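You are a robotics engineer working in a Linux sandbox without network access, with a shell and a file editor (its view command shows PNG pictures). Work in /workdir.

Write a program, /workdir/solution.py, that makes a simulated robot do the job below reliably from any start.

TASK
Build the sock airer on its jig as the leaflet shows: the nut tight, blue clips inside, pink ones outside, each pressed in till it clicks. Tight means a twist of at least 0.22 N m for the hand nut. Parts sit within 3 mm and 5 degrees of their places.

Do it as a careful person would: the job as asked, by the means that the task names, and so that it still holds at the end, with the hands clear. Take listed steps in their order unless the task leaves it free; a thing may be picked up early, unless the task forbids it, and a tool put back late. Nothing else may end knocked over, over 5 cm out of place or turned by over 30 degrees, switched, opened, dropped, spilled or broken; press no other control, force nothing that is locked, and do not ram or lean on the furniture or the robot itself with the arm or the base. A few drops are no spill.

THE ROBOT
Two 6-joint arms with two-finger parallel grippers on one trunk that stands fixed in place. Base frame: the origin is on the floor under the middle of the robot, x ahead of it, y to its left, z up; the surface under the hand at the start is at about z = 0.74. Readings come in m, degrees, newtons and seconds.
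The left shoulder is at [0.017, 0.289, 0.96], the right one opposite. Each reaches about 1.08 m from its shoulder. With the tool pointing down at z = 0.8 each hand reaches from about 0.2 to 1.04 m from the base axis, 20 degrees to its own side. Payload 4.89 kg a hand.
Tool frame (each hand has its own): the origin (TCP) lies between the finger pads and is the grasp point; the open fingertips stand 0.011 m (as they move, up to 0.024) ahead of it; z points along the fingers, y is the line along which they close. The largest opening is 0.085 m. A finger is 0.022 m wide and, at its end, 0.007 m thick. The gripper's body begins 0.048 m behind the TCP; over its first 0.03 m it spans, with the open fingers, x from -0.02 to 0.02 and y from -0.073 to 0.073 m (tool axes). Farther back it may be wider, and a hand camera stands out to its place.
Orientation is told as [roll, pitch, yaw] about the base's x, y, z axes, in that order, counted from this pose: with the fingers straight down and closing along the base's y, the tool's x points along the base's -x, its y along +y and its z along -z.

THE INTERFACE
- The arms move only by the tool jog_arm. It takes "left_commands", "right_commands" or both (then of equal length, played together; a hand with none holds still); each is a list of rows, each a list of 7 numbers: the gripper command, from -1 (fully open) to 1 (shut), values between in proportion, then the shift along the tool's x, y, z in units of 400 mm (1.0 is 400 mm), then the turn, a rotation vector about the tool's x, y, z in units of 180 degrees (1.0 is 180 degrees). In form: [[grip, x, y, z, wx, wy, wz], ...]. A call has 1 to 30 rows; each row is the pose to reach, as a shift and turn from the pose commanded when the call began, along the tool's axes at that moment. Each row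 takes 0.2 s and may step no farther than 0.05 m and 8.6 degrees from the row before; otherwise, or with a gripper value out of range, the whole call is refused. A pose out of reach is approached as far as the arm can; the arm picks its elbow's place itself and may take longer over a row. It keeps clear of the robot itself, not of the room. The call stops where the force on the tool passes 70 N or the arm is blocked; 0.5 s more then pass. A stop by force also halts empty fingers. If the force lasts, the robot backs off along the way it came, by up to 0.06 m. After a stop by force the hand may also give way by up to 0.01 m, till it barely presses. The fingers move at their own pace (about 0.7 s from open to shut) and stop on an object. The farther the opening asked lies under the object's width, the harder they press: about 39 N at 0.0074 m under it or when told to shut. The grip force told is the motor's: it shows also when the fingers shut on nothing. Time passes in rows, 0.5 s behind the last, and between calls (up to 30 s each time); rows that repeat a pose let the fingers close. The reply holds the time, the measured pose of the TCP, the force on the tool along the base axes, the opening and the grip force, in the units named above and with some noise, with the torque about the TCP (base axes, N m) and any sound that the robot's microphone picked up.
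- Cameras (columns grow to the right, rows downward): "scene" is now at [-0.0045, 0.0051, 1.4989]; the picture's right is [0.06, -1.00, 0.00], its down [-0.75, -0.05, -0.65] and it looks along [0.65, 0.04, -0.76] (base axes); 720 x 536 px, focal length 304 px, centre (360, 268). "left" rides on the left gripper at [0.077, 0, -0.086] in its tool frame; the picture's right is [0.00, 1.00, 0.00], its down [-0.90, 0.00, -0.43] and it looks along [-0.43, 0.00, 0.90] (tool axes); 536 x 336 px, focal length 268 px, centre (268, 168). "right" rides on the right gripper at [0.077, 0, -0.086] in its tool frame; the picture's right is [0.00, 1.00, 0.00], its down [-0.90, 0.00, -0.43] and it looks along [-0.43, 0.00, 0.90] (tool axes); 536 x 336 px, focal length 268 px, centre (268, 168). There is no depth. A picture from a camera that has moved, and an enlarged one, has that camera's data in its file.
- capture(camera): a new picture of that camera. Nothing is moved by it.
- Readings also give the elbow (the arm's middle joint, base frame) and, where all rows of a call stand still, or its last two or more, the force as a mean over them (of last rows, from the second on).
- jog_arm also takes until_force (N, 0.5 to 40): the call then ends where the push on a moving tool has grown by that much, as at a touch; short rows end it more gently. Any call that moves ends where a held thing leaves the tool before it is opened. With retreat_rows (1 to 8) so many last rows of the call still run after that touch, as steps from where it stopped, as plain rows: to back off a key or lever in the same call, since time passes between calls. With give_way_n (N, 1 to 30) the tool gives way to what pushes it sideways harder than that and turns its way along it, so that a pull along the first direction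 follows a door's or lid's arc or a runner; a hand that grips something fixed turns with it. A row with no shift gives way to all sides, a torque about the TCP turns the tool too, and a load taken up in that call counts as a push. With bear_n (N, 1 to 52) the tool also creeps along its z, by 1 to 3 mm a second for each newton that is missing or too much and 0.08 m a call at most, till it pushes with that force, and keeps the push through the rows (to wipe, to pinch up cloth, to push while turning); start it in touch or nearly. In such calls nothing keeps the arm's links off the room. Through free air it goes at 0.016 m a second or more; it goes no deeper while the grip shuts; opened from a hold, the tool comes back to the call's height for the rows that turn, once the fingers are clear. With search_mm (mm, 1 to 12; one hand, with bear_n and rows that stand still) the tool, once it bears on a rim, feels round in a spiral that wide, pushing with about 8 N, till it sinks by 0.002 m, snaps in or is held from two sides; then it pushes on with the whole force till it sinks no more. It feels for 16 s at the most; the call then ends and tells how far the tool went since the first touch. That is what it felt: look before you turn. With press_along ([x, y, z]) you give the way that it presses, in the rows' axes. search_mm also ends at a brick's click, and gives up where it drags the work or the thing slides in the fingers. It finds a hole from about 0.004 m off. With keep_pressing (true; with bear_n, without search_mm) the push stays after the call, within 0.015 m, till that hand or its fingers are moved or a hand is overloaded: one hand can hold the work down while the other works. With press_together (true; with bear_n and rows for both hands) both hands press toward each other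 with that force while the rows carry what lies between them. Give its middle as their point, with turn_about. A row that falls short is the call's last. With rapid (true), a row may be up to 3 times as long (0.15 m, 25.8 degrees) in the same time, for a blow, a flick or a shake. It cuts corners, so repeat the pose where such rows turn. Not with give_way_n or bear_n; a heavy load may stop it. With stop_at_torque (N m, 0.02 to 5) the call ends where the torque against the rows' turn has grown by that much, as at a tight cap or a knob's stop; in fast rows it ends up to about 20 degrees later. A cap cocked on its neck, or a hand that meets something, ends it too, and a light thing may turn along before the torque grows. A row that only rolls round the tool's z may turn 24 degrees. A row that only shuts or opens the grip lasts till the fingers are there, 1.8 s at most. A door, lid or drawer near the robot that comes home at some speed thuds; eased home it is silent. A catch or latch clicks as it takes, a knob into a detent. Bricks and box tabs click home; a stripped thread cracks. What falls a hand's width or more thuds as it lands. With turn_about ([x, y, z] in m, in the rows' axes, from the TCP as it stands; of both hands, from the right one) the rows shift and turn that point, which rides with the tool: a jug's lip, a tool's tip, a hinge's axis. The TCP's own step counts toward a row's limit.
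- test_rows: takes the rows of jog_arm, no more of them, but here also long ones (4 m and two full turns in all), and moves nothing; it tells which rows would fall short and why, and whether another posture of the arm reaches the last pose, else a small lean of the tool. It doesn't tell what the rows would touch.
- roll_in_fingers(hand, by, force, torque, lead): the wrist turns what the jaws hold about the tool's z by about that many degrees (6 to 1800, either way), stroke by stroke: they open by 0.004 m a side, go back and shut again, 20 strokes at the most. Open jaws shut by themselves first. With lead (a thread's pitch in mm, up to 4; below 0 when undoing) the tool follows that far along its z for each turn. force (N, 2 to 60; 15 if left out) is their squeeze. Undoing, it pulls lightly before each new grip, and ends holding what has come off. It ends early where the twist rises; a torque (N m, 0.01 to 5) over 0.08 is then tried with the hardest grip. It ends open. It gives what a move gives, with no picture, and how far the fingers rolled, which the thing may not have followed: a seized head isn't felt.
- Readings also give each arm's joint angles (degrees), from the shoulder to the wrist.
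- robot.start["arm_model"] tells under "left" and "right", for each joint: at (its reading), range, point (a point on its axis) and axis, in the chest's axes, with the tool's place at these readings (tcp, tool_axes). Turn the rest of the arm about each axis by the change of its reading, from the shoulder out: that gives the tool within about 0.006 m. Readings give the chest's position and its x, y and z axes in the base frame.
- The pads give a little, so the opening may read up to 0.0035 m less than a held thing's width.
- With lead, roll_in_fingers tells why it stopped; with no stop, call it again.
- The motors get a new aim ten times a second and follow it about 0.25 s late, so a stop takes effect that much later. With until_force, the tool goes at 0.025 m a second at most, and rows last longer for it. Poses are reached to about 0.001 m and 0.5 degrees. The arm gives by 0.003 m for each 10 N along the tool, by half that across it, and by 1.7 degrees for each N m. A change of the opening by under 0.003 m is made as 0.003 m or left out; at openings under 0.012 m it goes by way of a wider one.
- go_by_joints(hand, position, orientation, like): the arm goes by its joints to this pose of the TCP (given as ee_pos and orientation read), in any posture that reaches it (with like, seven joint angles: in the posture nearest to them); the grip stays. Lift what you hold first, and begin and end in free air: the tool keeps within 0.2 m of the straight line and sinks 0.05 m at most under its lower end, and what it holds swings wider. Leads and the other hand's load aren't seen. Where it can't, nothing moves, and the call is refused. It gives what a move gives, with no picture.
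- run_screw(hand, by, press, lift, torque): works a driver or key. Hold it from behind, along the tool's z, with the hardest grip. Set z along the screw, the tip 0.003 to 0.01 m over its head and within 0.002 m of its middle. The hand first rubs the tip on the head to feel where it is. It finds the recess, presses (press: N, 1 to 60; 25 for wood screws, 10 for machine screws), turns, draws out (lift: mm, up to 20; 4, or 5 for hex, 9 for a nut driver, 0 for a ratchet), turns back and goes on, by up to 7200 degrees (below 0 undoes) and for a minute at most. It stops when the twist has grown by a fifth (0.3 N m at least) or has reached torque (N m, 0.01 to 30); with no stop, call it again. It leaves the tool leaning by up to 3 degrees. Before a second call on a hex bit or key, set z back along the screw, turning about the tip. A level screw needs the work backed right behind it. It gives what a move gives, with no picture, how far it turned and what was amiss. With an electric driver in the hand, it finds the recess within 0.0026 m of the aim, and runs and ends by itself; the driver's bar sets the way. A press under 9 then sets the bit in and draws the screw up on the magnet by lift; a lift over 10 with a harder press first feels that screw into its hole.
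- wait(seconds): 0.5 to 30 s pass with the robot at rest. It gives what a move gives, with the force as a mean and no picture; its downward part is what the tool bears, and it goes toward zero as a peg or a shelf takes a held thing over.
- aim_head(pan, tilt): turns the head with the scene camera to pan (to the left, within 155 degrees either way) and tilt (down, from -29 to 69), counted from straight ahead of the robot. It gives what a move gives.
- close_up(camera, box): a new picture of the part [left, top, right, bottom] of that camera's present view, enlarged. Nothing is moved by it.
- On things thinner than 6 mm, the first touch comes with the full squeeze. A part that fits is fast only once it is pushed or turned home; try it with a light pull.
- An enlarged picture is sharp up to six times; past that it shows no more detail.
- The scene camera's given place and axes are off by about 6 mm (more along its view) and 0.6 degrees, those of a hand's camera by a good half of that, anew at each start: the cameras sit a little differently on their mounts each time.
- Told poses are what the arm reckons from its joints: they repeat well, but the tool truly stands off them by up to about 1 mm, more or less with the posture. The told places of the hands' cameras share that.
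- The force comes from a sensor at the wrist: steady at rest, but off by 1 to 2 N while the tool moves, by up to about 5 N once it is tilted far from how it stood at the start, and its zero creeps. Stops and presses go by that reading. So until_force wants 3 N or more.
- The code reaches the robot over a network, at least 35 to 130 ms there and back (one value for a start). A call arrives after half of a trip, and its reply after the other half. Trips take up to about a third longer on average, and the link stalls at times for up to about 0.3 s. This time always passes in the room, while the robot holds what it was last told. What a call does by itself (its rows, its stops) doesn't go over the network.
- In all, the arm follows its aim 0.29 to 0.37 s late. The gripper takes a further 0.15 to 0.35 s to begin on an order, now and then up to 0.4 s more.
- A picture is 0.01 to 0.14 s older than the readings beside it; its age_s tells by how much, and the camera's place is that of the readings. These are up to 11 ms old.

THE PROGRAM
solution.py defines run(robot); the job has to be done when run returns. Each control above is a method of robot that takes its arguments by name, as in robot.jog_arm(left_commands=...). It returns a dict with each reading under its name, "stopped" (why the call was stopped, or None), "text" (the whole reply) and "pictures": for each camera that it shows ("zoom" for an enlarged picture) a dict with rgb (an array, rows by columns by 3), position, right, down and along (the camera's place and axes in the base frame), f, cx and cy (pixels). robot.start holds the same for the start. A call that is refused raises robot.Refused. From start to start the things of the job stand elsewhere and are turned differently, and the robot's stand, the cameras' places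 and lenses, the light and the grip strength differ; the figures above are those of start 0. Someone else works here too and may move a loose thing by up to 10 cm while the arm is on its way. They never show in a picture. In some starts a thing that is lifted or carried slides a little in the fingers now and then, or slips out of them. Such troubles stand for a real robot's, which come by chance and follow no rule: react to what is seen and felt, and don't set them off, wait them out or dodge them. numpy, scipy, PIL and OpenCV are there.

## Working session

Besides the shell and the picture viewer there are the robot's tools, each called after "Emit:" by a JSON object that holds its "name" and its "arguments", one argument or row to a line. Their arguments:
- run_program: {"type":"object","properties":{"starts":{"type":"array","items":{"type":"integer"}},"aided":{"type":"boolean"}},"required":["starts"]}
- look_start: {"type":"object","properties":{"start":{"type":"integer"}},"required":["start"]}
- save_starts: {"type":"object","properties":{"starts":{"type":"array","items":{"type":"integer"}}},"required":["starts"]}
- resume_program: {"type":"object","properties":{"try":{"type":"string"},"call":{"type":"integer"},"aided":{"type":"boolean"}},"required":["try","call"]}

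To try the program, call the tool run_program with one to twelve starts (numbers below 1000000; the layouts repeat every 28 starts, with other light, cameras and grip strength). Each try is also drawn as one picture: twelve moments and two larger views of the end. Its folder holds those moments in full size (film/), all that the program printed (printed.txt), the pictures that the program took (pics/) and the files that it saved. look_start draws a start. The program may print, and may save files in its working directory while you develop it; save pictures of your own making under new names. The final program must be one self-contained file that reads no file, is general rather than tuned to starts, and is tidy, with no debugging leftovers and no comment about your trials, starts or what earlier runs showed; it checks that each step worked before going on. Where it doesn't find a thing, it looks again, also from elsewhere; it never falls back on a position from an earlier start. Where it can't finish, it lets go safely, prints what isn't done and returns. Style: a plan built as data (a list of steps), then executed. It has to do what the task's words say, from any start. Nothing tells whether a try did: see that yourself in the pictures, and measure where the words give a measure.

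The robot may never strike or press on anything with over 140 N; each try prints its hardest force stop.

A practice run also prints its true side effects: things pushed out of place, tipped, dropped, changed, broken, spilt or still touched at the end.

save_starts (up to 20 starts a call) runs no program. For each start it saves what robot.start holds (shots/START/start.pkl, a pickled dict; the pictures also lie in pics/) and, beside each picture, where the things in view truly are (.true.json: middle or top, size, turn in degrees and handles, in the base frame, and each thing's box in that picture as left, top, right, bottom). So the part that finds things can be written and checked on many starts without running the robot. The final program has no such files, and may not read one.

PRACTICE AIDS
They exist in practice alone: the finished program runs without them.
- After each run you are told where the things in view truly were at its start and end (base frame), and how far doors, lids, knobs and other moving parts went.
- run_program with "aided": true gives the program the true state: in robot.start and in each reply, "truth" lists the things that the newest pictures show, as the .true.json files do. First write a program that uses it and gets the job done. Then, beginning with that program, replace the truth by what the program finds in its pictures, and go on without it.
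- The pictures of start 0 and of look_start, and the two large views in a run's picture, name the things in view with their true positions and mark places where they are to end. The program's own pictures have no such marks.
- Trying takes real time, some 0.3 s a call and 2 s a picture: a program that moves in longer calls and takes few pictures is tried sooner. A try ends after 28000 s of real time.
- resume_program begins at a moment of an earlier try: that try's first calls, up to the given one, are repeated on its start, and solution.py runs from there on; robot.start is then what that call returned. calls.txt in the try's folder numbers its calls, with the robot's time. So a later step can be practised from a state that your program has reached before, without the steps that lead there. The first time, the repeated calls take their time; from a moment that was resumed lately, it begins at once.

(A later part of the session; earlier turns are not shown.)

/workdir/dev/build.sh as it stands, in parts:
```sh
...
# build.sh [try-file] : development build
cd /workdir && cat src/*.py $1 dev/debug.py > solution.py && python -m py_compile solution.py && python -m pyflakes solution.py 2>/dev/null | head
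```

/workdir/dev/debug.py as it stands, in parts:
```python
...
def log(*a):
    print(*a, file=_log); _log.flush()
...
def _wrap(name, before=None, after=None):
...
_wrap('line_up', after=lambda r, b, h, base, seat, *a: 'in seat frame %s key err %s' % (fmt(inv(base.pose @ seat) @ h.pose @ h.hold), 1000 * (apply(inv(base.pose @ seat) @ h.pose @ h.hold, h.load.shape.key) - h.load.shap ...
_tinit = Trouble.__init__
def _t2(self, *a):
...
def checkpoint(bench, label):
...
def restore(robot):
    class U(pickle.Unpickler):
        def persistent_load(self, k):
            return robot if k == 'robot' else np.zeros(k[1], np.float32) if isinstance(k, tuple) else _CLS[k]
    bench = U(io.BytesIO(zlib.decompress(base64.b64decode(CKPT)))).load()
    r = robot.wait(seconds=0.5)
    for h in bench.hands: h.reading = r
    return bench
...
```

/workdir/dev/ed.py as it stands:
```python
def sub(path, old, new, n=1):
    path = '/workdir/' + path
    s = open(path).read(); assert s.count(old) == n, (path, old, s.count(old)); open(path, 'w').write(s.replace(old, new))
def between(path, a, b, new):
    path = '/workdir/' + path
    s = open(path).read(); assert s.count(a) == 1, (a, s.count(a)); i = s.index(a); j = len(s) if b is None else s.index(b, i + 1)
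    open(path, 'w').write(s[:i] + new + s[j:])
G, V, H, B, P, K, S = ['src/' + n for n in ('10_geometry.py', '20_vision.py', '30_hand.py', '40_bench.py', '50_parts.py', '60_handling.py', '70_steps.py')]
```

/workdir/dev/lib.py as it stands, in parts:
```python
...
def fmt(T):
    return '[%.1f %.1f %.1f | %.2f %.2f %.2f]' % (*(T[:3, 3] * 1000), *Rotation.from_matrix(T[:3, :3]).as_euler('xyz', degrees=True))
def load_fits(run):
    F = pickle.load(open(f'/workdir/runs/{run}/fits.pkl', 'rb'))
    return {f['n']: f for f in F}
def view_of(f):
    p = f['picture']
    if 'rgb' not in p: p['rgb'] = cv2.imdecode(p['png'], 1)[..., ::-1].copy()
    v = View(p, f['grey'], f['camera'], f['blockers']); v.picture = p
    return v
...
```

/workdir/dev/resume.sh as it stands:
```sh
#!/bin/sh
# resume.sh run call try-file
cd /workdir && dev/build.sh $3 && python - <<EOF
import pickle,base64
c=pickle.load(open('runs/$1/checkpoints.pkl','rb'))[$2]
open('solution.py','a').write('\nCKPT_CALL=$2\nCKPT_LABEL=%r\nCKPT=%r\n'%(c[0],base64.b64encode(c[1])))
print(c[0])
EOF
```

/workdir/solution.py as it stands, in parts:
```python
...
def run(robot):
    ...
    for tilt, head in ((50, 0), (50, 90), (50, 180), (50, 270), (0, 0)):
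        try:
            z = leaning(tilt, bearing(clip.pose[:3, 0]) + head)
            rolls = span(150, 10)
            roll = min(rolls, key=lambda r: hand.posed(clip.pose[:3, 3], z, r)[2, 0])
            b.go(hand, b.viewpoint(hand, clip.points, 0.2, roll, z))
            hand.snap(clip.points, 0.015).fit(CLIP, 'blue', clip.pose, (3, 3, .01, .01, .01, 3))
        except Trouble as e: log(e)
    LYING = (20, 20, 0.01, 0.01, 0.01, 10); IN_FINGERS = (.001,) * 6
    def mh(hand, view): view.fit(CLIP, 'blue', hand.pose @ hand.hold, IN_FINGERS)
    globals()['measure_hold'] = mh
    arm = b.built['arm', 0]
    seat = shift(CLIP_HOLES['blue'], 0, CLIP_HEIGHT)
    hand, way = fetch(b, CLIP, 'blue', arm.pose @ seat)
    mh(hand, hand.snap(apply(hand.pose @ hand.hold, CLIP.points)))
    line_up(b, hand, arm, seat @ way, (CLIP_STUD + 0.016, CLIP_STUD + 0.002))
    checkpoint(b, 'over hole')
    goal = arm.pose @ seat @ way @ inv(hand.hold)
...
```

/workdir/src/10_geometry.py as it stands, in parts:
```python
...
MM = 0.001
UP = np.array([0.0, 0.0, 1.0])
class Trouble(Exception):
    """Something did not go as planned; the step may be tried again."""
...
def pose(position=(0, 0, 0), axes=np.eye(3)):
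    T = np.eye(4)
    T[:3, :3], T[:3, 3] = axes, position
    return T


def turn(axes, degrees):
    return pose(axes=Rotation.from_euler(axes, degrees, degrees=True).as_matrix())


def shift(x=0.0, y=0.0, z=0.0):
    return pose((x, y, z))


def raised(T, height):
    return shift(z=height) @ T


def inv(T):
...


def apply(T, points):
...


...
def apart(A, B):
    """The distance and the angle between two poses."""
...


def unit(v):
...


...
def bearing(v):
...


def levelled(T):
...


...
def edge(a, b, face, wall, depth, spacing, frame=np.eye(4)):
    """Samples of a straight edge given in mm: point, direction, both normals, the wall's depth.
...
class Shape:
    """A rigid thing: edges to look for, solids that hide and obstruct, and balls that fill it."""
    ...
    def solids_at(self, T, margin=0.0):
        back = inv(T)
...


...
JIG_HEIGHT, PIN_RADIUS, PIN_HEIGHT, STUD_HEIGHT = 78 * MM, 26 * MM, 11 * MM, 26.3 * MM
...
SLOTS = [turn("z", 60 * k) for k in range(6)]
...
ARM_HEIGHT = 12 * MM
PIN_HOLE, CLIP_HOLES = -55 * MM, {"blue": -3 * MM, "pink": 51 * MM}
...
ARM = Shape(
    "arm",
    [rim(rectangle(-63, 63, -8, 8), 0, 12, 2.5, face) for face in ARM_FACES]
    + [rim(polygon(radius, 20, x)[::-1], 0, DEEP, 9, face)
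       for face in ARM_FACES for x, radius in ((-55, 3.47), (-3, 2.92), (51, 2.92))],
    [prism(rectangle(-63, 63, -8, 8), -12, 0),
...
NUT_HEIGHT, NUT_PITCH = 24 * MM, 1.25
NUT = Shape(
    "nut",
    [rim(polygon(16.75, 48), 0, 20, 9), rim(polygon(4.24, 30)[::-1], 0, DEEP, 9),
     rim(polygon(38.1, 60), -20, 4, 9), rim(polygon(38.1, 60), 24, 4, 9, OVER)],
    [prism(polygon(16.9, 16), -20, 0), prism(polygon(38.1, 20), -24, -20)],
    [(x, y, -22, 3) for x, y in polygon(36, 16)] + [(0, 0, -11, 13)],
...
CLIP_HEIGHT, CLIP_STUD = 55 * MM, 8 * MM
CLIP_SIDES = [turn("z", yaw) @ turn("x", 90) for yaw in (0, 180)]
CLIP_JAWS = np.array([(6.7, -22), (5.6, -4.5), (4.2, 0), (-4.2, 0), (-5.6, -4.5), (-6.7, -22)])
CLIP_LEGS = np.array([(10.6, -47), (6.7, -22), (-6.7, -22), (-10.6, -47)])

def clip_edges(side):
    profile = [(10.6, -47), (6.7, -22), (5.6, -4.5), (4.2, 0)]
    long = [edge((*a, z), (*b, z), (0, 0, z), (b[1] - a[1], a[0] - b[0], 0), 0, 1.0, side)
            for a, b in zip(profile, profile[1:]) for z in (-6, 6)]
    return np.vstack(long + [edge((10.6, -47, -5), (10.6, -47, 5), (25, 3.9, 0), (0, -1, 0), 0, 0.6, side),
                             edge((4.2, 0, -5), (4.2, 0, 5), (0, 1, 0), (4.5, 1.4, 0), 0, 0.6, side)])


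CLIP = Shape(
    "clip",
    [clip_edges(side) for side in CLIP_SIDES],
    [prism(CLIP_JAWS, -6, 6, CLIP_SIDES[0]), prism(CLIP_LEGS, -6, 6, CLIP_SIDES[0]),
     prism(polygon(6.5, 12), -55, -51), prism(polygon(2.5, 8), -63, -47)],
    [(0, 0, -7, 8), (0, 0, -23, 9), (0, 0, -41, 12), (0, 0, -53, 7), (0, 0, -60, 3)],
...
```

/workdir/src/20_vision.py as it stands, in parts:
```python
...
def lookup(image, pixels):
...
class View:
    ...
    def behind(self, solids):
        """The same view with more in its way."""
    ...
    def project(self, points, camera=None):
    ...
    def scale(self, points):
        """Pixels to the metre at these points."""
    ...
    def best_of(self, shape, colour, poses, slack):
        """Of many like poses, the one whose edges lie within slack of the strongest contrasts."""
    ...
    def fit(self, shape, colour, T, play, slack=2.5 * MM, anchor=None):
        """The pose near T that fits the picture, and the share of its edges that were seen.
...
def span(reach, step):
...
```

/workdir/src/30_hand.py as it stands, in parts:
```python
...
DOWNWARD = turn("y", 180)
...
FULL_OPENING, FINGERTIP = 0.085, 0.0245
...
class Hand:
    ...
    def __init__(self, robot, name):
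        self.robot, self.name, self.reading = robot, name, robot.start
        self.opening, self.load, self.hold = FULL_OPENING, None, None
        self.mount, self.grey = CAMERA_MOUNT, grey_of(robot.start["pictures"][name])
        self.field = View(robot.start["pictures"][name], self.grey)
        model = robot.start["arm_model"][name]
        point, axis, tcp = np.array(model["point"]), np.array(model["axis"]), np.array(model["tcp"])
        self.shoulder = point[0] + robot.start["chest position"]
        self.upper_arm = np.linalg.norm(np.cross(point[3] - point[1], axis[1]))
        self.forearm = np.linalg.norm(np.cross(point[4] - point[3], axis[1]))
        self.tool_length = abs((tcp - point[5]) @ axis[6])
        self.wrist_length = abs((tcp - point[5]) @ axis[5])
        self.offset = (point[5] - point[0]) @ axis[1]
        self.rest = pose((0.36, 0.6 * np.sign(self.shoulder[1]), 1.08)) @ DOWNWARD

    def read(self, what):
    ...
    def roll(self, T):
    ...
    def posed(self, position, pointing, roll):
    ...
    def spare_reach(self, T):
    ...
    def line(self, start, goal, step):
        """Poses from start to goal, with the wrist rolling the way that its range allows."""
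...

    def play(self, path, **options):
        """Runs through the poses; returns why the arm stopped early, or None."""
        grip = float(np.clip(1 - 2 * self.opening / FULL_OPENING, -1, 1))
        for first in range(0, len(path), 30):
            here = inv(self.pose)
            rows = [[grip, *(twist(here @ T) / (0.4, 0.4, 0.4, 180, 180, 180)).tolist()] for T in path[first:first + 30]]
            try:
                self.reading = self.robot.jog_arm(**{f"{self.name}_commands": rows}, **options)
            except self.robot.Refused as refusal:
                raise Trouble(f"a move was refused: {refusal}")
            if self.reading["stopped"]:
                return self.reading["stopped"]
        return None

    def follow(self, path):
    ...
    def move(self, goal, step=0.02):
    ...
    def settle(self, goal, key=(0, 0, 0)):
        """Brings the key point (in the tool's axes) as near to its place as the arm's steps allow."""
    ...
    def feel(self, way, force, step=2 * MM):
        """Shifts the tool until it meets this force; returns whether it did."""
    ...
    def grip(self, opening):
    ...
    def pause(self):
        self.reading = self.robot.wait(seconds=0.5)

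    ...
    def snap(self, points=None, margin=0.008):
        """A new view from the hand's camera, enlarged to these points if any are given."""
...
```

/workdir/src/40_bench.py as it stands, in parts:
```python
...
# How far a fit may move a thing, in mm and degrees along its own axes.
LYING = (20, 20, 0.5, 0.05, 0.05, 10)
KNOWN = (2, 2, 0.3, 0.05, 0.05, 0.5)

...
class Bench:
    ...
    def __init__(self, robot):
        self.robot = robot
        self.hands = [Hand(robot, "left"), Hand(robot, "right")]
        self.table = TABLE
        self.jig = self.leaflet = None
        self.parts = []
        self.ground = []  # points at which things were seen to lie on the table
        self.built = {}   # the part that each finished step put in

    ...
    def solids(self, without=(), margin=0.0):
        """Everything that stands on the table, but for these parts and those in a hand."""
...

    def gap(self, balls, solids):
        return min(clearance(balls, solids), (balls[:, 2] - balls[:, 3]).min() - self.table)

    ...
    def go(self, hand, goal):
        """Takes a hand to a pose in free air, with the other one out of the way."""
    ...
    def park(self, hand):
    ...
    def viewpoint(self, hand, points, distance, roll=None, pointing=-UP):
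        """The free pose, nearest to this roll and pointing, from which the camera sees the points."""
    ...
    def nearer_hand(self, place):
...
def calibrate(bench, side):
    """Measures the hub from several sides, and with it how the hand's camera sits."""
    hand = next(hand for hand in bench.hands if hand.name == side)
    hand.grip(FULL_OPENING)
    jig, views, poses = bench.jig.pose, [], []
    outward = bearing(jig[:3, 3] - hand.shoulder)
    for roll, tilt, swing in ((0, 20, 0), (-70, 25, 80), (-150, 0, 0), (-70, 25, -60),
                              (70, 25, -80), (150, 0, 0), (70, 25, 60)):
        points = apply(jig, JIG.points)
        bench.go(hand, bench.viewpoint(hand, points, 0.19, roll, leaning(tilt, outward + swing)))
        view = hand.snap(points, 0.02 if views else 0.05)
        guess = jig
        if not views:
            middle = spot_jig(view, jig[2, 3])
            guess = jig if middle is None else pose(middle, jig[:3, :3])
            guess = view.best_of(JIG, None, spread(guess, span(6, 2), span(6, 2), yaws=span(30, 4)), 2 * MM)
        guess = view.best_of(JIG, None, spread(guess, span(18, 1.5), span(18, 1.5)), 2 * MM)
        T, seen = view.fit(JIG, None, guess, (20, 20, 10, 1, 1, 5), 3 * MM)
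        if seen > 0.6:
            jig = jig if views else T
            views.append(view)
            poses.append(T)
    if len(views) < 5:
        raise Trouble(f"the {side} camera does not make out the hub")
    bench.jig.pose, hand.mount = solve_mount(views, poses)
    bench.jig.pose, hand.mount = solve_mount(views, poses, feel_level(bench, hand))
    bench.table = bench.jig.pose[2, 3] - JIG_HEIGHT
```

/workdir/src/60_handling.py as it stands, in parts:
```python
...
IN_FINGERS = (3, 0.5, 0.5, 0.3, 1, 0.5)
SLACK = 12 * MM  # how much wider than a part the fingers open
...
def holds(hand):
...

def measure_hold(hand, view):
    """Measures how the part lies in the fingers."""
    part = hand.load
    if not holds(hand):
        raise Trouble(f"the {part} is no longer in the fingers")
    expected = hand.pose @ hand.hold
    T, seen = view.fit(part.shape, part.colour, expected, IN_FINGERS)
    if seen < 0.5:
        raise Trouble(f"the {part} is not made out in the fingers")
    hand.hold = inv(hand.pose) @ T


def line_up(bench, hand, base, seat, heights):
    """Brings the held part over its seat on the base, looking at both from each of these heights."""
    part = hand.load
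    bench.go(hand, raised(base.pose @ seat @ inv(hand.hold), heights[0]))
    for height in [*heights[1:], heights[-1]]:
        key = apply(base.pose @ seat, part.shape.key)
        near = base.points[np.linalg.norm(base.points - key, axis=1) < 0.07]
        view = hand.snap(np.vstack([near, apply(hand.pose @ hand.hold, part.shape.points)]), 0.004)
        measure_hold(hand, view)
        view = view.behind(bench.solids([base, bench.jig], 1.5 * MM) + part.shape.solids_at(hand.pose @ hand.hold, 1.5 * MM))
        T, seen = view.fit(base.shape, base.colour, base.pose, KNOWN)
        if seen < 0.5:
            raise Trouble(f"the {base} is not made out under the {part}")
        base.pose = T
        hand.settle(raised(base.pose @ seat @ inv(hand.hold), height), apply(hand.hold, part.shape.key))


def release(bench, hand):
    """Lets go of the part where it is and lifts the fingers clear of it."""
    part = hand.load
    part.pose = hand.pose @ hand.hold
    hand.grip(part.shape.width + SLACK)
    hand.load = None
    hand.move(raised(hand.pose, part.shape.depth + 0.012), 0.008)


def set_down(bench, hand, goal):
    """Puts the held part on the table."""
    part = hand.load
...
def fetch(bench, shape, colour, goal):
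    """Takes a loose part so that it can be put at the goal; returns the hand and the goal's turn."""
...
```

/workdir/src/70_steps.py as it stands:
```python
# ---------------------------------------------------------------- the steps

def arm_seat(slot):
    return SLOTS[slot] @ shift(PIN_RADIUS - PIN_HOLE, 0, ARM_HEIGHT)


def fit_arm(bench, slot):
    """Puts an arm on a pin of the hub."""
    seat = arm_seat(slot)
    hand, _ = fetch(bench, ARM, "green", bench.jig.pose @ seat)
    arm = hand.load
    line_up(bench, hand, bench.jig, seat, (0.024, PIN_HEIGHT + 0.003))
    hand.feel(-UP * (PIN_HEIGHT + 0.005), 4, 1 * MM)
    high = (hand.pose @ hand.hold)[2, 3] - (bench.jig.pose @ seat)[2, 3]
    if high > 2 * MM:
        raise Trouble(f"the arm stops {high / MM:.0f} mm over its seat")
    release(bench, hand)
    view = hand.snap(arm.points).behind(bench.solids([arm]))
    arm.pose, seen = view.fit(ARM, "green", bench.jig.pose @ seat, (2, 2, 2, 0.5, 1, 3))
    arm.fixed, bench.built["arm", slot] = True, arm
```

View /workdir/tmp/a.png

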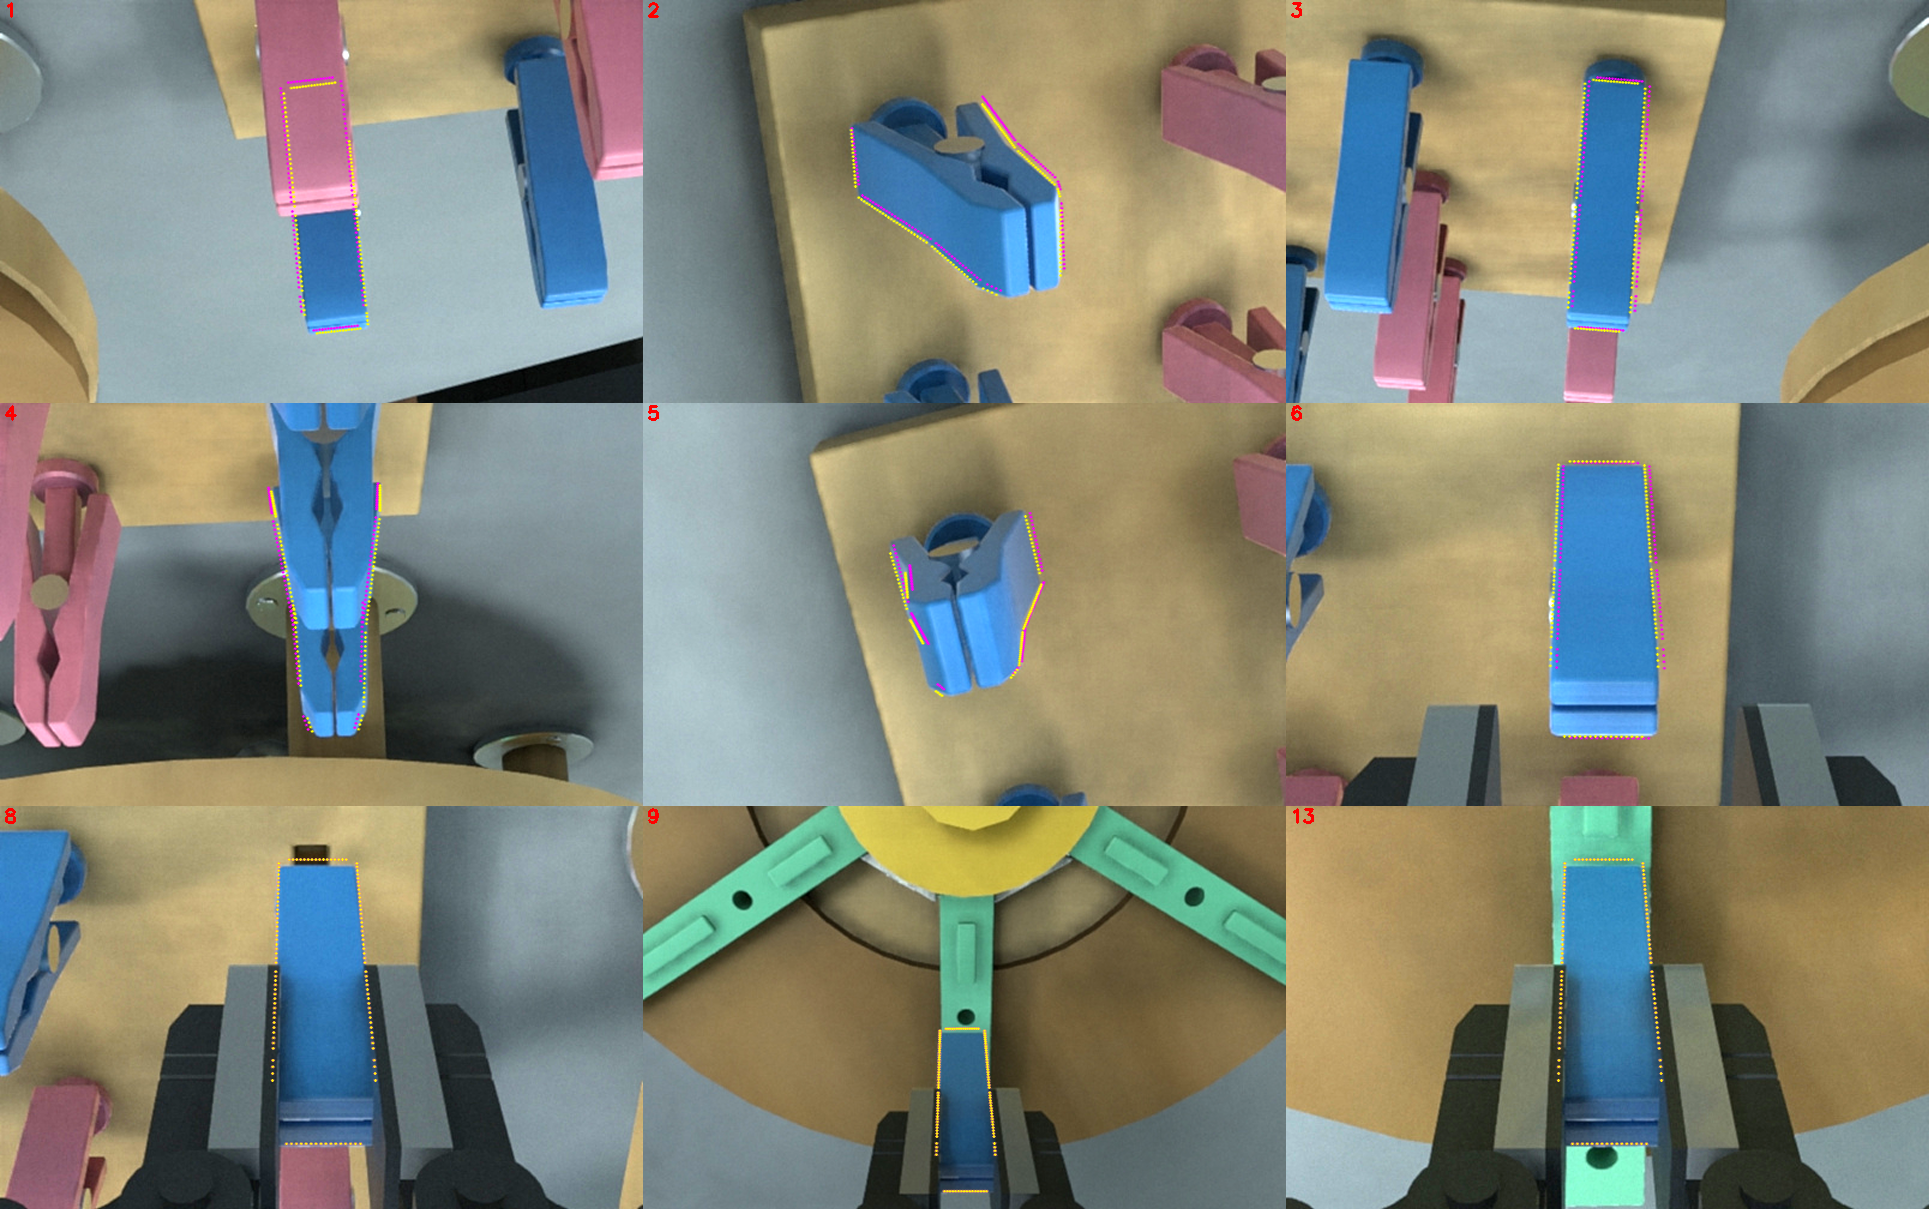

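```bash
cd /workdir && cat > tmp/clipm.py <<'EOF'
exec(open('/workdir/dev/lib.py').read())
A=load_fits('018_start19'); B_=load_fits('017_start19')
def rays(f,T):
    v=view_of(f)
    a,b=v.project(apply(T,np.array([(14,0,-52),(-8,0,2)])*MM)) if apply(inv(T),v.camera[:3,3])[0]>0 else v.project(apply(T,np.array([(-14,0,-52),(8,0,2)])*MM))
    n=int(np.linalg.norm(b-a)*4); line=np.linspace(a,b,n); side=unit(b-a)[::-1]*(1,-1)
    prof=np.mean([lookup(v.image,(line+side*k)[None])[0] for k in np.arange(-8,8.1,1)],0)
    d=np.linalg.norm(prof[8:]-prof[:-8],axis=1); s=(prof[8:]-prof[:-8]).sum(1)
    eye=apply(inv(T),v.camera[:3,3]); sg=np.sign(eye[0])
    print('fit',f['n'],'eye',eye*1000,'scale %.1f'%(v.scale(T[:3,3])/1000))
    for k in range(4,len(d)-4):
        if d[k]>9 and d[k]==d[k-4:k+5].max():
            r=np.r_[(line[k+4]-v.centre)/v.f,1]@v.camera[:3,:3].T@T[:3,:3]
            z=-.047 if k<n/2 else 0
            p=eye+r*(z-eye[2])/r[2]
            print('   x at z=%d: %.2f slope dx/dz %.3f  strength %.0f sign %.0f'%(z*1000,p[0]*1000*sg,sg*r[0]/r[2],d[k],s[k]), prof[max(k-6,0)].round(), prof[min(k+14,n-1)].round())
for n in (3,6,8,9,13): rays(A[n],A[n]['R'])
T=B_[14]['R'].copy(); T[2,3]=.8096; rays(B_[14],T); rays(B_[16],raised(B_[16]['T'],.0026))
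EOF
python tmp/clipm.py
```

```text
fit 3 eye [179.249   2.811  68.159] scale 4.2
   x at z=-47: 19.33 slope dx/dz 1.389  strength 24 sign -41 [80. 73. 52.] [48. 47. 35.]
   x at z=-47: 17.67 slope dx/dz 1.403  strength 17 sign -11 [51. 48. 35.] [23. 40. 51.]
   x at z=-47: 12.22 slope dx/dz 1.450  strength 23 sign -39 [20. 44. 65.] [ 7. 29. 48.]
   x at z=-47: 10.64 slope dx/dz 1.464  strength 41 sign 69 [ 5. 26. 45.] [25. 62. 94.]
   x at z=0: 4.31 slope dx/dz 2.567  strength 34 sign 58 [ 34.  83. 126.] [ 56. 113. 167.]
   x at z=0: 0.44 slope dx/dz 2.623  strength 26 sign -43 [ 58. 118. 174.] [ 56. 111. 165.]
   x at z=0: -1.55 slope dx/dz 2.653  strength 26 sign 45 [ 53. 109. 164.] [ 82. 119. 168.]
   x at z=0: -4.28 slope dx/dz 2.693  strength 72 sign -93 [ 72. 123. 178.] [98. 66. 81.]
fit 6 eye [ 81.371   2.394 130.37 ] scale 7.4
   x at z=-47: 10.12 slope dx/dz 0.402  strength 33 sign 16 [69. 64. 48.] [35. 67. 96.]
   x at z=0: 3.01 slope dx/dz 0.601  strength 16 sign 27 [ 31.  74. 111.] [ 48.  86. 126.]
   x at z=0: 0.04 slope dx/dz 0.624  strength 73 sign -125 [ 51.  89. 131.] [ 8. 34. 65.]
   x at z=0: -0.91 slope dx/dz 0.631  strength 43 sign 74 [10. 37. 68.] [ 50.  84. 121.]
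   x at z=0: -4.11 slope dx/dz 0.656  strength 88 sign -138 [ 63. 100. 143.] [63. 57. 43.]
fit 8 eye [80.274  2.936 96.006] scale 7.1
   x at z=-47: 13.11 slope dx/dz 0.470  strength 72 sign -124 [98. 89. 64.] [31. 27. 16.]
   x at z=-47: 9.61 slope dx/dz 0.494  strength 64 sign 97 [24. 20. 13.] [ 31.  71. 105.]
   x at z=0: 2.62 slope dx/dz 0.809  strength 13 sign 21 [21. 50. 75.] [37. 58. 79.]
   x at z=0: -0.21 slope dx/dz 0.838  strength 19 sign 33 [36. 54. 74.] [33. 49. 71.]
   x at z=0: -0.74 slope dx/dz 0.844  strength 51 sign -89 [46. 63. 83.] [10. 28. 52.]
   x at z=0: -1.50 slope dx/dz 0.852  strength 20 sign 34 [ 9. 26. 51.] [33. 49. 67.]
   x at z=0: -4.36 slope dx/dz 0.882  strength 28 sign 40 [37. 53. 73.] [74. 55. 65.]
   x at z=0: -4.73 slope dx/dz 0.885  strength 26 sign -32 [50. 61. 79.] [76. 48. 55.]
fit 9 eye [80.274  2.935 96.006] scale 4.0
   x at z=-47: 12.06 slope dx/dz 0.477  strength 45 sign 77 [28. 62. 48.] [ 63. 118.  97.]
   x at z=-47: 9.53 slope dx/dz 0.495  strength 37 sign -58 [ 64. 120. 100.] [35. 73. 93.]
   x at z=0: 2.83 slope dx/dz 0.807  strength 10 sign 16 [18. 45. 67.] [26. 47. 68.]
   x at z=0: -0.65 slope dx/dz 0.843  strength 25 sign -42 [31. 48. 67.] [18. 35. 56.]
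   x at z=0: -1.52 slope dx/dz 0.852  strength 17 sign 29 [23. 40. 61.] [28. 44. 63.]
   x at z=0: -4.39 slope dx/dz 0.882  strength 38 sign 65 [31. 46. 62.] [68. 79. 82.]
   x at z=0: -9.21 slope dx/dz 0.932  strength 134 sign -231 [69. 80. 82.] [0. 0. 0.]
fit 13 eye [80.274  2.936 96.006] scale 7.1
   x at z=-47: 9.41 slope dx/dz 0.496  strength 16 sign -8 [38. 79. 70.] [24. 68. 91.]
   x at z=0: -0.21 slope dx/dz 0.838  strength 15 sign 25 [27. 45. 65.] [32. 47. 65.]
   x at z=0: -0.74 slope dx/dz 0.844  strength 47 sign -81 [34. 51. 69.] [ 7. 24. 44.]
   x at z=0: -1.46 slope dx/dz 0.851  strength 16 sign 27 [ 8. 24. 44.] [24. 39. 56.]
   x at z=0: -4.36 slope dx/dz 0.882  strength 25 sign 41 [29. 44. 60.] [34. 58. 54.]
   x at z=0: -4.87 slope dx/dz 0.887  strength 35 sign -59 [42. 59. 70.] [17. 44. 31.]
   x at z=0: -8.03 slope dx/dz 0.920  strength 41 sign 70 [32. 70. 54.] [ 65. 118.  99.]
fit 14 eye [ 80.194  -2.212 127.171] scale 7.4
   x at z=-47: 12.23 slope dx/dz 0.390  strength 9 sign -15 [92. 77. 52.] [78. 66. 45.]
   x at z=-47: 11.19 slope dx/dz 0.396  strength 31 sign 5 [75. 64. 46.] [38. 67. 91.]
   x at z=0: 4.39 slope dx/dz 0.596  strength 25 sign 43 [ 39.  85. 121.] [ 66. 105. 142.]
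   x at z=0: 3.93 slope dx/dz 0.600  strength 12 sign -20 [ 59. 100. 136.] [ 56.  99. 139.]
   x at z=0: 1.32 slope dx/dz 0.620  strength 78 sign -134 [ 58.  95. 132.] [12. 38. 68.]
   x at z=0: 0.37 slope dx/dz 0.628  strength 51 sign 88 [16. 43. 72.] [ 58.  93. 128.]
   x at z=0: -2.81 slope dx/dz 0.653  strength 69 sign -105 [ 69.  96. 126.] [64. 50. 33.]
   x at z=0: -8.08 slope dx/dz 0.694  strength 17 sign 30 [56. 32. 30.] [76. 45. 43.]
fit 16 eye [80.492 -0.837 88.445] scale 4.1
   x at z=-47: 14.59 slope dx/dz 0.487  strength 54 sign 93 [37. 73. 53.] [ 79. 135. 105.]
   x at z=-47: 11.34 slope dx/dz 0.511  strength 46 sign -73 [ 80. 136. 107.] [ 41.  83. 105.]
   x at z=0: 4.96 slope dx/dz 0.854  strength 14 sign 22 [25. 55. 76.] [38. 56. 74.]
   x at z=0: 4.04 slope dx/dz 0.864  strength 14 sign -24 [36. 59. 78.] [34. 51. 68.]
   x at z=0: 1.48 slope dx/dz 0.893  strength 27 sign -47 [38. 52. 69.] [28. 39. 52.]
   x at z=0: 0.62 slope dx/dz 0.903  strength 17 sign 30 [33. 44. 59.] [36. 48. 60.]
   x at z=0: -2.25 slope dx/dz 0.936  strength 61 sign 105 [40. 50. 62.] [ 98. 102. 100.]
   x at z=0: -6.59 slope dx/dz 0.985  strength 171 sign -296 [ 97. 100.  98.] [0. 0. 0.]
```

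```bash
cd /workdir && cat > tmp/told.py <<'EOF'
exec(open('/workdir/dev/lib.py').read())
for run in ('018_start19','017_start19'):
  A=load_fits(run); last=None
  for n,f in A.items():
    v=view_of(f)
    if last is f['picture']: continue
    last=f['picture']
    D=inv(v.told)@v.camera
    print(n,f['shape'],fmt(D), (apply(D,(0,0,.16))-(0,0,.16))*1000, f['picture'].get('age_s'))
print({k:v for k,v in f['picture'].items() if k not in('rgb','png')})
EOF
python tmp/told.py
```

```text
1 clip [-2.9 -0.4 -8.2 | 0.34 -0.09 0.04] [-3.152 -1.336 -8.228] 0.015
2 clip [-2.3 -0.8 -8.1 | 0.42 -0.08 -0.00] [-2.472 -1.946 -8.08 ] 0.022
3 clip [-3.1 -0.3 -7.7 | 0.44 -0.05 0.01] [-3.19  -1.555 -7.679] 0.024
4 clip [-3.3 -0.3 -7.5 | 0.35 -0.01 0.08] [-3.306 -1.271 -7.496] 0.015
5 clip [-2.5 -1.0 -8.2 | 0.40 -0.09 0.01] [-2.728 -2.077 -8.159] 0.032
6 clip [-3.1 -0.2 -8.0 | 0.41 -0.03 -0.01] [-3.137 -1.364 -8.014] 0.02
8 clip [-3.1 -0.1 -8.2 | 0.44 0.02 0.04] [-3.053 -1.306 -8.175] 0.039
9 clip [-2.9 -0.3 -8.2 | 0.44 -0.04 0.07] [-2.962 -1.486 -8.237] 0.02
11 clip [-2.8 -0.4 -8.5 | 0.46 -0.00 0.02] [-2.791 -1.641 -8.499] 0.04
13 clip [-2.9 -0.1 -8.1 | 0.39 -0.04 0.08] [-3.049 -1.152 -8.136] 0.02
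1 nut [0.4 -2.8 -3.3 | -0.22 0.06 0.00] [ 0.57  -2.231 -3.289] 0.022
2 arm [0.7 -3.0 -3.2 | -0.20 0.05 -0.01] [ 0.795 -2.446 -3.155] 0.034
3 arm [0.8 -3.0 -3.2 | -0.20 0.05 -0.01] [ 0.892 -2.465 -3.164] 0.024
4 arm [0.8 -3.1 -3.1 | -0.20 0.05 -0.01] [ 0.892 -2.508 -3.073] 0.023
5 arm [0.8 -3.1 -3.1 | -0.20 0.04 -0.01] [ 0.885 -2.501 -3.073] 0.013
6 arm [0.8 -3.1 -3.1 | -0.20 0.04 -0.01] [ 0.885 -2.501 -3.073] 0.046
7 arm [0.8 -3.1 -3.1 | -0.20 0.04 -0.01] [ 0.885 -2.501 -3.073] 0.036
8 arm [0.8 -2.9 -3.2 | -0.16 0.22 0.05] [ 1.391 -2.435 -3.216] 0.026
9 arm [0.8 -2.9 -3.2 | -0.16 0.22 0.05] [ 1.391 -2.435 -3.216] 0.026
10 arm [0.7 -2.9 -3.2 | -0.16 0.21 0.05] [ 1.282 -2.427 -3.209] 0.016
11 arm [0.8 -2.9 -3.2 | -0.16 0.21 0.05] [ 1.381 -2.442 -3.216] 0.016
12 arm [0.8 -2.9 -3.2 | -0.16 0.21 0.05] [ 1.38  -2.435 -3.216] 0.039
13 arm [0.8 -2.9 -3.2 | -0.16 0.21 0.05] [ 1.384 -2.435 -3.216] 0.039
14 clip [0.9 -3.2 -3.1 | -0.14 0.08 -0.03] [ 1.1   -2.803 -3.136] 0.024
16 clip [0.7 -3.1 -3.3 | -0.17 0.10 0.05] [ 0.985 -2.647 -3.287] 0.016
18 clip [0.9 -3.2 -3.3 | -0.20 0.07 0.03] [ 1.087 -2.637 -3.254] 0.019
20 clip [1.0 -3.1 -3.1 | -0.14 0.10 0.04] [ 1.267 -2.741 -3.132] 0.028
{'position': array([ 0.639, -0.01 ,  0.983]), 'right': array([0.487, 0.873, 0.002]), 'down': array([ 0.815, -0.456,  0.359]), 'along': array([ 0.315, -0.173, -0.933]), 'f': 875.9, 'cx': 279.6, 'cy': 25.6, 'age_s': 0.028}
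```

```bash
cd /workdir && cat > tmp/e.py <<'EOF'
exec(open('/workdir/dev/ed.py').read())
sub(G, "[(6.7, -22), (5.6, -4.5), (4.2, 0), (-4.2, 0), (-5.6, -4.5), (-6.7, -22)]", "[(6.7, -22), (5.6, -4.5), (3.6, 0), (-3.6, 0), (-5.6, -4.5), (-6.7, -22)]")
between(G, "def clip_edges(side):", "CLIP = Shape(", '''def clip_edges(side):
    """The edges of one half of a clip."""
    profile = [(10.6, -47), (6.7, -22), (5.6, -4.5), (3.6, 0)]
    long = [edge((*a, z), (*b, z), (0, 0, z), (b[1] - a[1], a[0] - b[0], 0), 0, 1.0, side)
            for a, b in zip(profile, profile[1:]) for z in (-6, 6)]
    corners = [((10.6, -47), (25, 3.9, 0), (0, -1, 0)), ((3.6, 0), (0, 1, 0), (4.5, 2, 0)), ((0.55, 0), (0, 1, 0), (-1, 0, 0))]
    return np.vstack(long + [edge((*at, -5), (*at, 5), face, wall, 0, 0.6, side) for at, face, wall in corners])


''')
sub(B, "LYING = (20, 20, 0.5, 0.05, 0.05, 10)\nKNOWN = (2, 2, 0.3, 0.05, 0.05, 0.5)", "LYING = (20, 20, 0.01, 0.01, 0.01, 10)\nKNOWN = (1, 2, 0.01, 0.01, 0.01, 0.5)")
sub(B, "        self.jig = self.leaflet = None\n", "        self.jig = self.leaflet = None\n        self.home = None  # the hub's pose as it was found\n")
sub(B, "    bench.table = bench.jig.pose[2, 3] - JIG_HEIGHT\n", "    bench.home, bench.table = bench.jig.pose, bench.jig.pose[2, 3] - JIG_HEIGHT\n")
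sub(B, "    def gap(self, balls, solids):", '''    def swung(self, T, angle):
        """A pose turned about the hub's axis."""
        return self.jig.pose @ turn("z", angle) @ inv(self.jig.pose) @ T

    def gap(self, balls, solids):''')
sub(H, "        self.opening, self.load, self.hold = FULL_OPENING, None, None\n", "        self.opening, self.load, self.hold, self.heard = FULL_OPENING, None, None, \"\"\n")
sub(H, '''            try:
                self.reading = self.robot.jog_arm(**{f"{self.name}_commands": rows}, **options)
            except self.robot.Refused as refusal:
                raise Trouble(f"a move was refused: {refusal}")
            if self.reading["stopped"]:
                return self.reading["stopped"]
''', '''            if self.order(self.robot.jog_arm, **{f"{self.name}_commands": rows}, **options):
                return self.reading["stopped"]
''')
sub(H, '''    def play(self, path, **options):''', '''    def order(self, control, **arguments):
        """Calls one of the robot's controls and notes what was heard; returns why it stopped early, or None."""
        try:
            self.reading = control(**arguments)
        except self.robot.Refused as refusal:
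            raise Trouble(f"the robot refused an order: {refusal}")
        self.heard += "".join(line for line in self.reading["text"].splitlines() if line.startswith("heard"))
        return self.reading["stopped"]

    def play(self, path, **options):''')
sub(H, "        self.reading = self.robot.wait(seconds=0.5)", "        self.order(self.robot.wait, seconds=0.5)")
between(K, "def measure_hold(", "def release(", '''def measure_hold(hand, view):
    """Measures how the part lies in the fingers."""
    part = hand.load
    if not holds(hand):
        raise Trouble(f"the {part} is no longer in the fingers")
    expected = hand.pose @ hand.hold
    if part.shape is CLIP:
        T, seen = view.fit(CLIP, None, expected, (3, 0.5, 0.01, 0.3, 3, 0.1), 1.8 * MM)
    else:
        T, seen = view.fit(part.shape, part.colour, expected, IN_FINGERS)
    if seen < 0.5:
        raise Trouble(f"the {part} is not made out in the fingers")
    hand.hold = inv(hand.pose) @ T


def line_up(bench, hand, base, seat, heights):
    """Brings the held part over its seat on the base, looking at both before each step down to these heights."""
    part = hand.load
    bench.go(hand, raised(base.pose @ seat @ inv(hand.hold), heights[0]))
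    for height in heights[1:]:
        key = apply(base.pose @ seat, part.shape.key)
        near = base.points[np.linalg.norm(base.points - key, axis=1) < (0.07 if base is bench.jig else 0.025)]
        view = hand.snap(np.vstack([near, apply(hand.pose @ hand.hold, part.shape.points)]), 0.004)
        measure_hold(hand, view)
        view = view.behind(bench.solids([base, bench.jig], 1.5 * MM) + part.shape.solids_at(hand.pose @ hand.hold, 1.5 * MM))
        guess = view.best_of(base.shape, base.colour, [bench.swung(base.pose, angle) for angle in span(4, 0.25)], 0.5 * MM)
        T, seen = view.fit(base.shape, base.colour, guess, KNOWN)
        if seen < 0.5:
            raise Trouble(f"the {base} is not made out under the {part}")
        base.pose = T
        hand.settle(raised(base.pose @ seat @ inv(hand.hold), height), apply(hand.hold, part.shape.key))


def engage(bench, hand, base, seat, heights, force, rest):
    """Lowers the held part to within rest of its seat. If it stops on a rim, it is lifted and aimed anew."""
    for aside in ((0, 0), (0, 0), (0.8, 0), (-0.8, 0), (0, 0.6), (0, -0.6), (1.6, 0), (-1.6, 0)):
        line_up(bench, hand, base, seat @ shift(*np.multiply(aside, MM)), heights)
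        hand.feel(-UP * (heights[-1] + 0.004), force, 0.8 * MM)
        high = (hand.pose @ hand.hold)[2, 3] - (base.pose @ seat)[2, 3]
        if high < rest:
            return
        hand.move(raised(hand.pose, heights[0] - high), 0.008)
    raise Trouble(f"the {hand.load} stops {high / MM:.0f} mm over its seat")


''')
open('/workdir/'+S,'w').write('''# ---------------------------------------------------------------- the steps

NUT_SEAT = shift(z=ARM_HEIGHT + NUT_HEIGHT)
NUT_TORQUE = 0.3                  # N m, a safe margin over the 0.22 that is asked for
CLICK_FORCES = (18, 25, 32, 40)   # N, tried in turn


def arm_seat(slot):
    return SLOTS[slot] @ shift(PIN_RADIUS - PIN_HOLE, 0, ARM_HEIGHT)


def fit_arm(bench, slot):
    """Puts an arm on a pin of the hub."""
    seat = arm_seat(slot)
    hand, _ = fetch(bench, ARM, "green", bench.jig.pose @ seat)
    arm = hand.load
    engage(bench, hand, bench.jig, seat, (0.024, PIN_HEIGHT + 0.003, PIN_HEIGHT + 0.003), 4, 2.5 * MM)
    release(bench, hand)
    view = hand.snap(arm.points).behind(bench.solids([arm]))
    arm.pose, seen = view.fit(ARM, "green", bench.jig.pose @ seat, LYING)
    if seen < 0.6 or apart(arm.pose, bench.jig.pose @ seat)[0] > 3 * MM:
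        raise Trouble("the arm does not lie in its place")
    arm.fixed, bench.built["arm", slot] = True, arm


def roll_nut(bench, hand, nut, degrees):
    """Turns the nut between the fingers, lets go and measures its height; returns whether it met the torque."""
    for _ in range(int(np.ceil(abs(degrees) / 900))):
        stopped = hand.order(bench.robot.roll_in_fingers, hand=hand.name, by=int(np.clip(degrees, -900, 900)),
                             lead=NUT_PITCH * np.sign(degrees), torque=NUT_TORQUE)
        if stopped:
            break
    hand.load, hand.opening = None, hand.read("grip_width")
    hand.move(raised(hand.pose, 0.04), 0.008)
    nut.pose, seen = hand.snap(nut.points).fit(NUT, "yellow", nut.pose, (2, 2, 5, 2, 2, 0.01), 4 * MM)
    if seen < 0.5:
        raise Trouble("the nut is not made out on the stud")
    return "torque" in (stopped or "")


def start_nut(bench):
    """Sets the nut on the stud and gives it its first turn."""
    hand, way = fetch(bench, NUT, "yellow", bench.jig.pose @ NUT_SEAT)
    nut = hand.load
    engage(bench, hand, bench.jig, NUT_SEAT @ way, (0.03, 0.017, 0.017), 4, 11 * MM)
    nut.pose = hand.pose @ hand.hold
    roll_nut(bench, hand, nut, 360)
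    nut.fixed, bench.built["nut"] = True, nut


def tighten_nut(bench):
    """Runs the nut down on the arms until it takes the torque."""
    nut = bench.built["nut"]
    place = np.r_[bench.jig.pose[:2, 3], nut.pose[2, 3] + FINGERTIP - NUT.depth + 1 * MM]
    hand = bench.nearer_hand(place)
    over = hand.posed(place + UP * 0.025, -UP, 0)
    hand.grip(NUT.width + SLACK)
    bench.go(hand, over)
    hand.settle(over)
    hand.feel(-UP * 0.025, 5, 3 * MM)
    tight = roll_nut(bench, hand, nut, 4500)
    high = nut.pose[2, 3] - (bench.jig.pose @ NUT_SEAT)[2, 3]
    if not tight or high > 2 * MM:
        raise Trouble(f"the nut is {'stuck' if tight else 'loose'}, {high / MM:.0f} mm over the arms")


def survey(bench):
    """Measures all arms from above; returns the view and how far the airer is turned from its place."""
    arms = [bench.built["arm", slot] for slot in range(6)]
    points = np.vstack([part.points for part in bench.built.values()])
    hand = bench.nearer_hand(points.mean(0))
    bench.go(hand, bench.viewpoint(hand, points, 0.36))
    hand.grip(FULL_OPENING)
    view = hand.snap(points, 0.015)
    for arm in arms:
        clear = view.behind(bench.solids([arm, bench.jig], 2 * MM))
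        guess = clear.best_of(ARM, "green", [bench.swung(arm.pose, angle) for angle in span(6, 0.5)], 1 * MM)
        T, seen = clear.fit(ARM, "green", guess, (0.01, *KNOWN[1:]))
        if seen < 0.5:
            raise Trouble("an arm is not made out on the jig")
        arm.pose = T
    return view, np.mean([bearing(apply(inv(bench.home @ slot), arm.pose[:3, 3])) for slot, arm in zip(SLOTS, arms)])


def square_up(bench):
    """The hub has some play in the jig: pushes an arm until the airer is turned as the hub was found."""
    gap = 0.01
    for _ in range(4):
        _, angle = survey(bench)
        if abs(angle) < 0.5:
            return
        spots = [bench.built["arm", slot].pose @ shift(0.024, 0, FINGERTIP - 0.008) @ turn("z", yaw) @ DOWNWARD
                 for slot in range(6) for yaw in (0, 180)]
        hand = bench.nearer_hand(bench.jig.pose[:3, 3])
        astride = max(spots, key=lambda T: hand.spare_reach(T) - 1e-3 * abs(hand.roll(T)))
        hand.grip(ARM.width + 2 * gap)
        bench.go(hand, raised(astride, 0.07))
        if not hand.feel(-UP * 0.07, 5, 4 * MM):
            swing = bench.swung(astride, -angle)[:3, 3] - astride[:3, 3]
            hand.feel(swing + unit(swing) * gap, 5, 1 * MM)
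            hand.move(astride)
        hand.move(raised(hand.pose, 0.07))


def fit_clip(bench, colour, slot):
    """Sets a clip in its hole and presses it till it clicks."""
    arm, seat = bench.built["arm", slot], shift(CLIP_HOLES[colour], 0, CLIP_HEIGHT)
    hand, way = fetch(bench, CLIP, colour, arm.pose @ seat)
    clip, hand.heard = hand.load, ""
    engage(bench, hand, arm, seat @ way, (CLIP_STUD + 0.016, CLIP_STUD + 0.002), 7, 3.5 * MM)
    for force in CLICK_FORCES:
        if "snap" not in hand.heard:
            hand.feel(-UP * 0.03, force, 1 * MM)
    if "snap" not in hand.heard:
        raise Trouble(f"the {clip} does not click")
    release(bench, hand)
    clip.pose, clip.fixed, bench.built[colour, slot] = arm.pose @ seat, True, clip


''')
EOF
python tmp/e.py && python - <<'EOF'
exec(open('/workdir/dev/ed.py').read())
sub('dev/debug.py', "_tinit = Trouble.__init__", "_wrap('engage', after=lambda r, b, h, base, seat, *a: fmt(inv(base.pose @ seat) @ h.pose @ h.hold))\n_wrap('survey', after=lambda r, b: '%.2f ' % r[1] + ' '.join(fmt(inv(b.home @ arm_seat(k)) @ b.built['arm', k].pose) for k in range(6)))\n_tinit = Trouble.__init__")
EOF
cat > dev/try3.py <<'EOF'
def run(robot):
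    b = restore(robot)
    for h in b.hands: h.heard = ''
    b.home = pose(b.jig.pose[:3, 3]) @ turn('z', -30)
    for k in range(6):
        a = b.built['arm', k]; a.pose = levelled(a.pose); a.pose[2, 3] = b.jig.pose[2, 3] + ARM_HEIGHT
    log(fmt(b.jig.pose), b.table)
    square_up(b)
    for c in ('blue', 'pink'):
        for k in range(6):
            checkpoint(b, '%s %d' % (c, k))
            fit_clip(b, c, k)
    checkpoint(b, 'end')
    square_up(b)
    for h in b.hands: b.park(h)
EOF
dev/resume.sh 017_start19 228 dev/try3.py
```

```text
straight
```

Emit:
{"name": "resume_program", "arguments": {
  "try": "017_start19",
  "call": 228,
  "aided": true
}}

```text
start 19: the program ran to its end; ended at 944 s after 194 calls; force stops 0; side effects: none; picture: runs/019_start19/film.png
truly, at the start (base frame, m): airer arm middle [0.551, 0.167, 0.747], turned 11.0 degrees; airer arm middle [0.407, 0.237, 0.747], turned -134.0 degrees; airer arm middle [0.544, 0.29, 0.747], turned 20.0 degrees; airer arm middle [0.724, 0.283, 0.747], turned -19.0 degrees; airer arm middle [0.564, 0.42, 0.747], turned -12.0 degrees; airer arm middle [0.612, 0.546, 0.747], turned -5.0 degrees; sock clip middle [0.523, -0.323, 0.778], turned -30.0 degrees; sock clip middle [0.479, -0.296, 0.778], turned -30.0 degrees; sock clip middle [0.457, -0.23, 0.778], turned -30.0 degrees; sock clip middle [0.547, -0.283, 0.778], turned -30.0 degrees; sock clip middle [0.504, -0.151, 0.778], turned -30.0 degrees; sock clip middle [0.48, -0.191, 0.778], turned -30.0 degrees; sock clip middle [0.549, -0.177, 0.778], turned -30.0 degrees; sock clip middle [0.502, -0.257, 0.778], turned -30.0 degrees; sock clip middle [0.57, -0.243, 0.778], turned -30.0 degrees; sock clip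 middle [0.525, -0.217, 0.778], turned -30.0 degrees
truly, at the end (base frame, m): airer arm middle [0.626, -0.081, 0.825], turned -89.0 degrees; airer arm middle [0.626, 0.081, 0.825], turned 90.0 degrees; airer arm middle [0.695, 0.041, 0.825], turned 31.0 degrees; airer arm middle [0.695, -0.041, 0.825], turned -30.0 degrees; airer arm middle [0.555, 0.04, 0.825], turned 151.0 degrees; airer arm middle [0.555, -0.04, 0.825], turned -149.0 degrees; sock clip middle [0.626, -0.078, 0.854], turned -88.0 degrees; sock clip middle [0.557, -0.039, 0.854], turned 31.0 degrees; sock clip middle [0.626, 0.078, 0.854], turned -90.0 degrees; sock clip middle [0.558, 0.038, 0.854], turned -28.0 degrees; sock clip middle [0.693, -0.039, 0.854], turned -30.0 degrees; sock clip middle [0.693, 0.039, 0.854], turned 31.0 degrees; sock clip middle [0.739, 0.067, 0.854], turned 31.0 degrees; sock clip middle [0.511, -0.067, 0.854], turned 31.0 degrees; sock clip middle [0.51, 0.065, 0.854], turned -29.0 degrees; sock clip middle [0.626, 0.132, 0.854], turned -90.0 degrees
```

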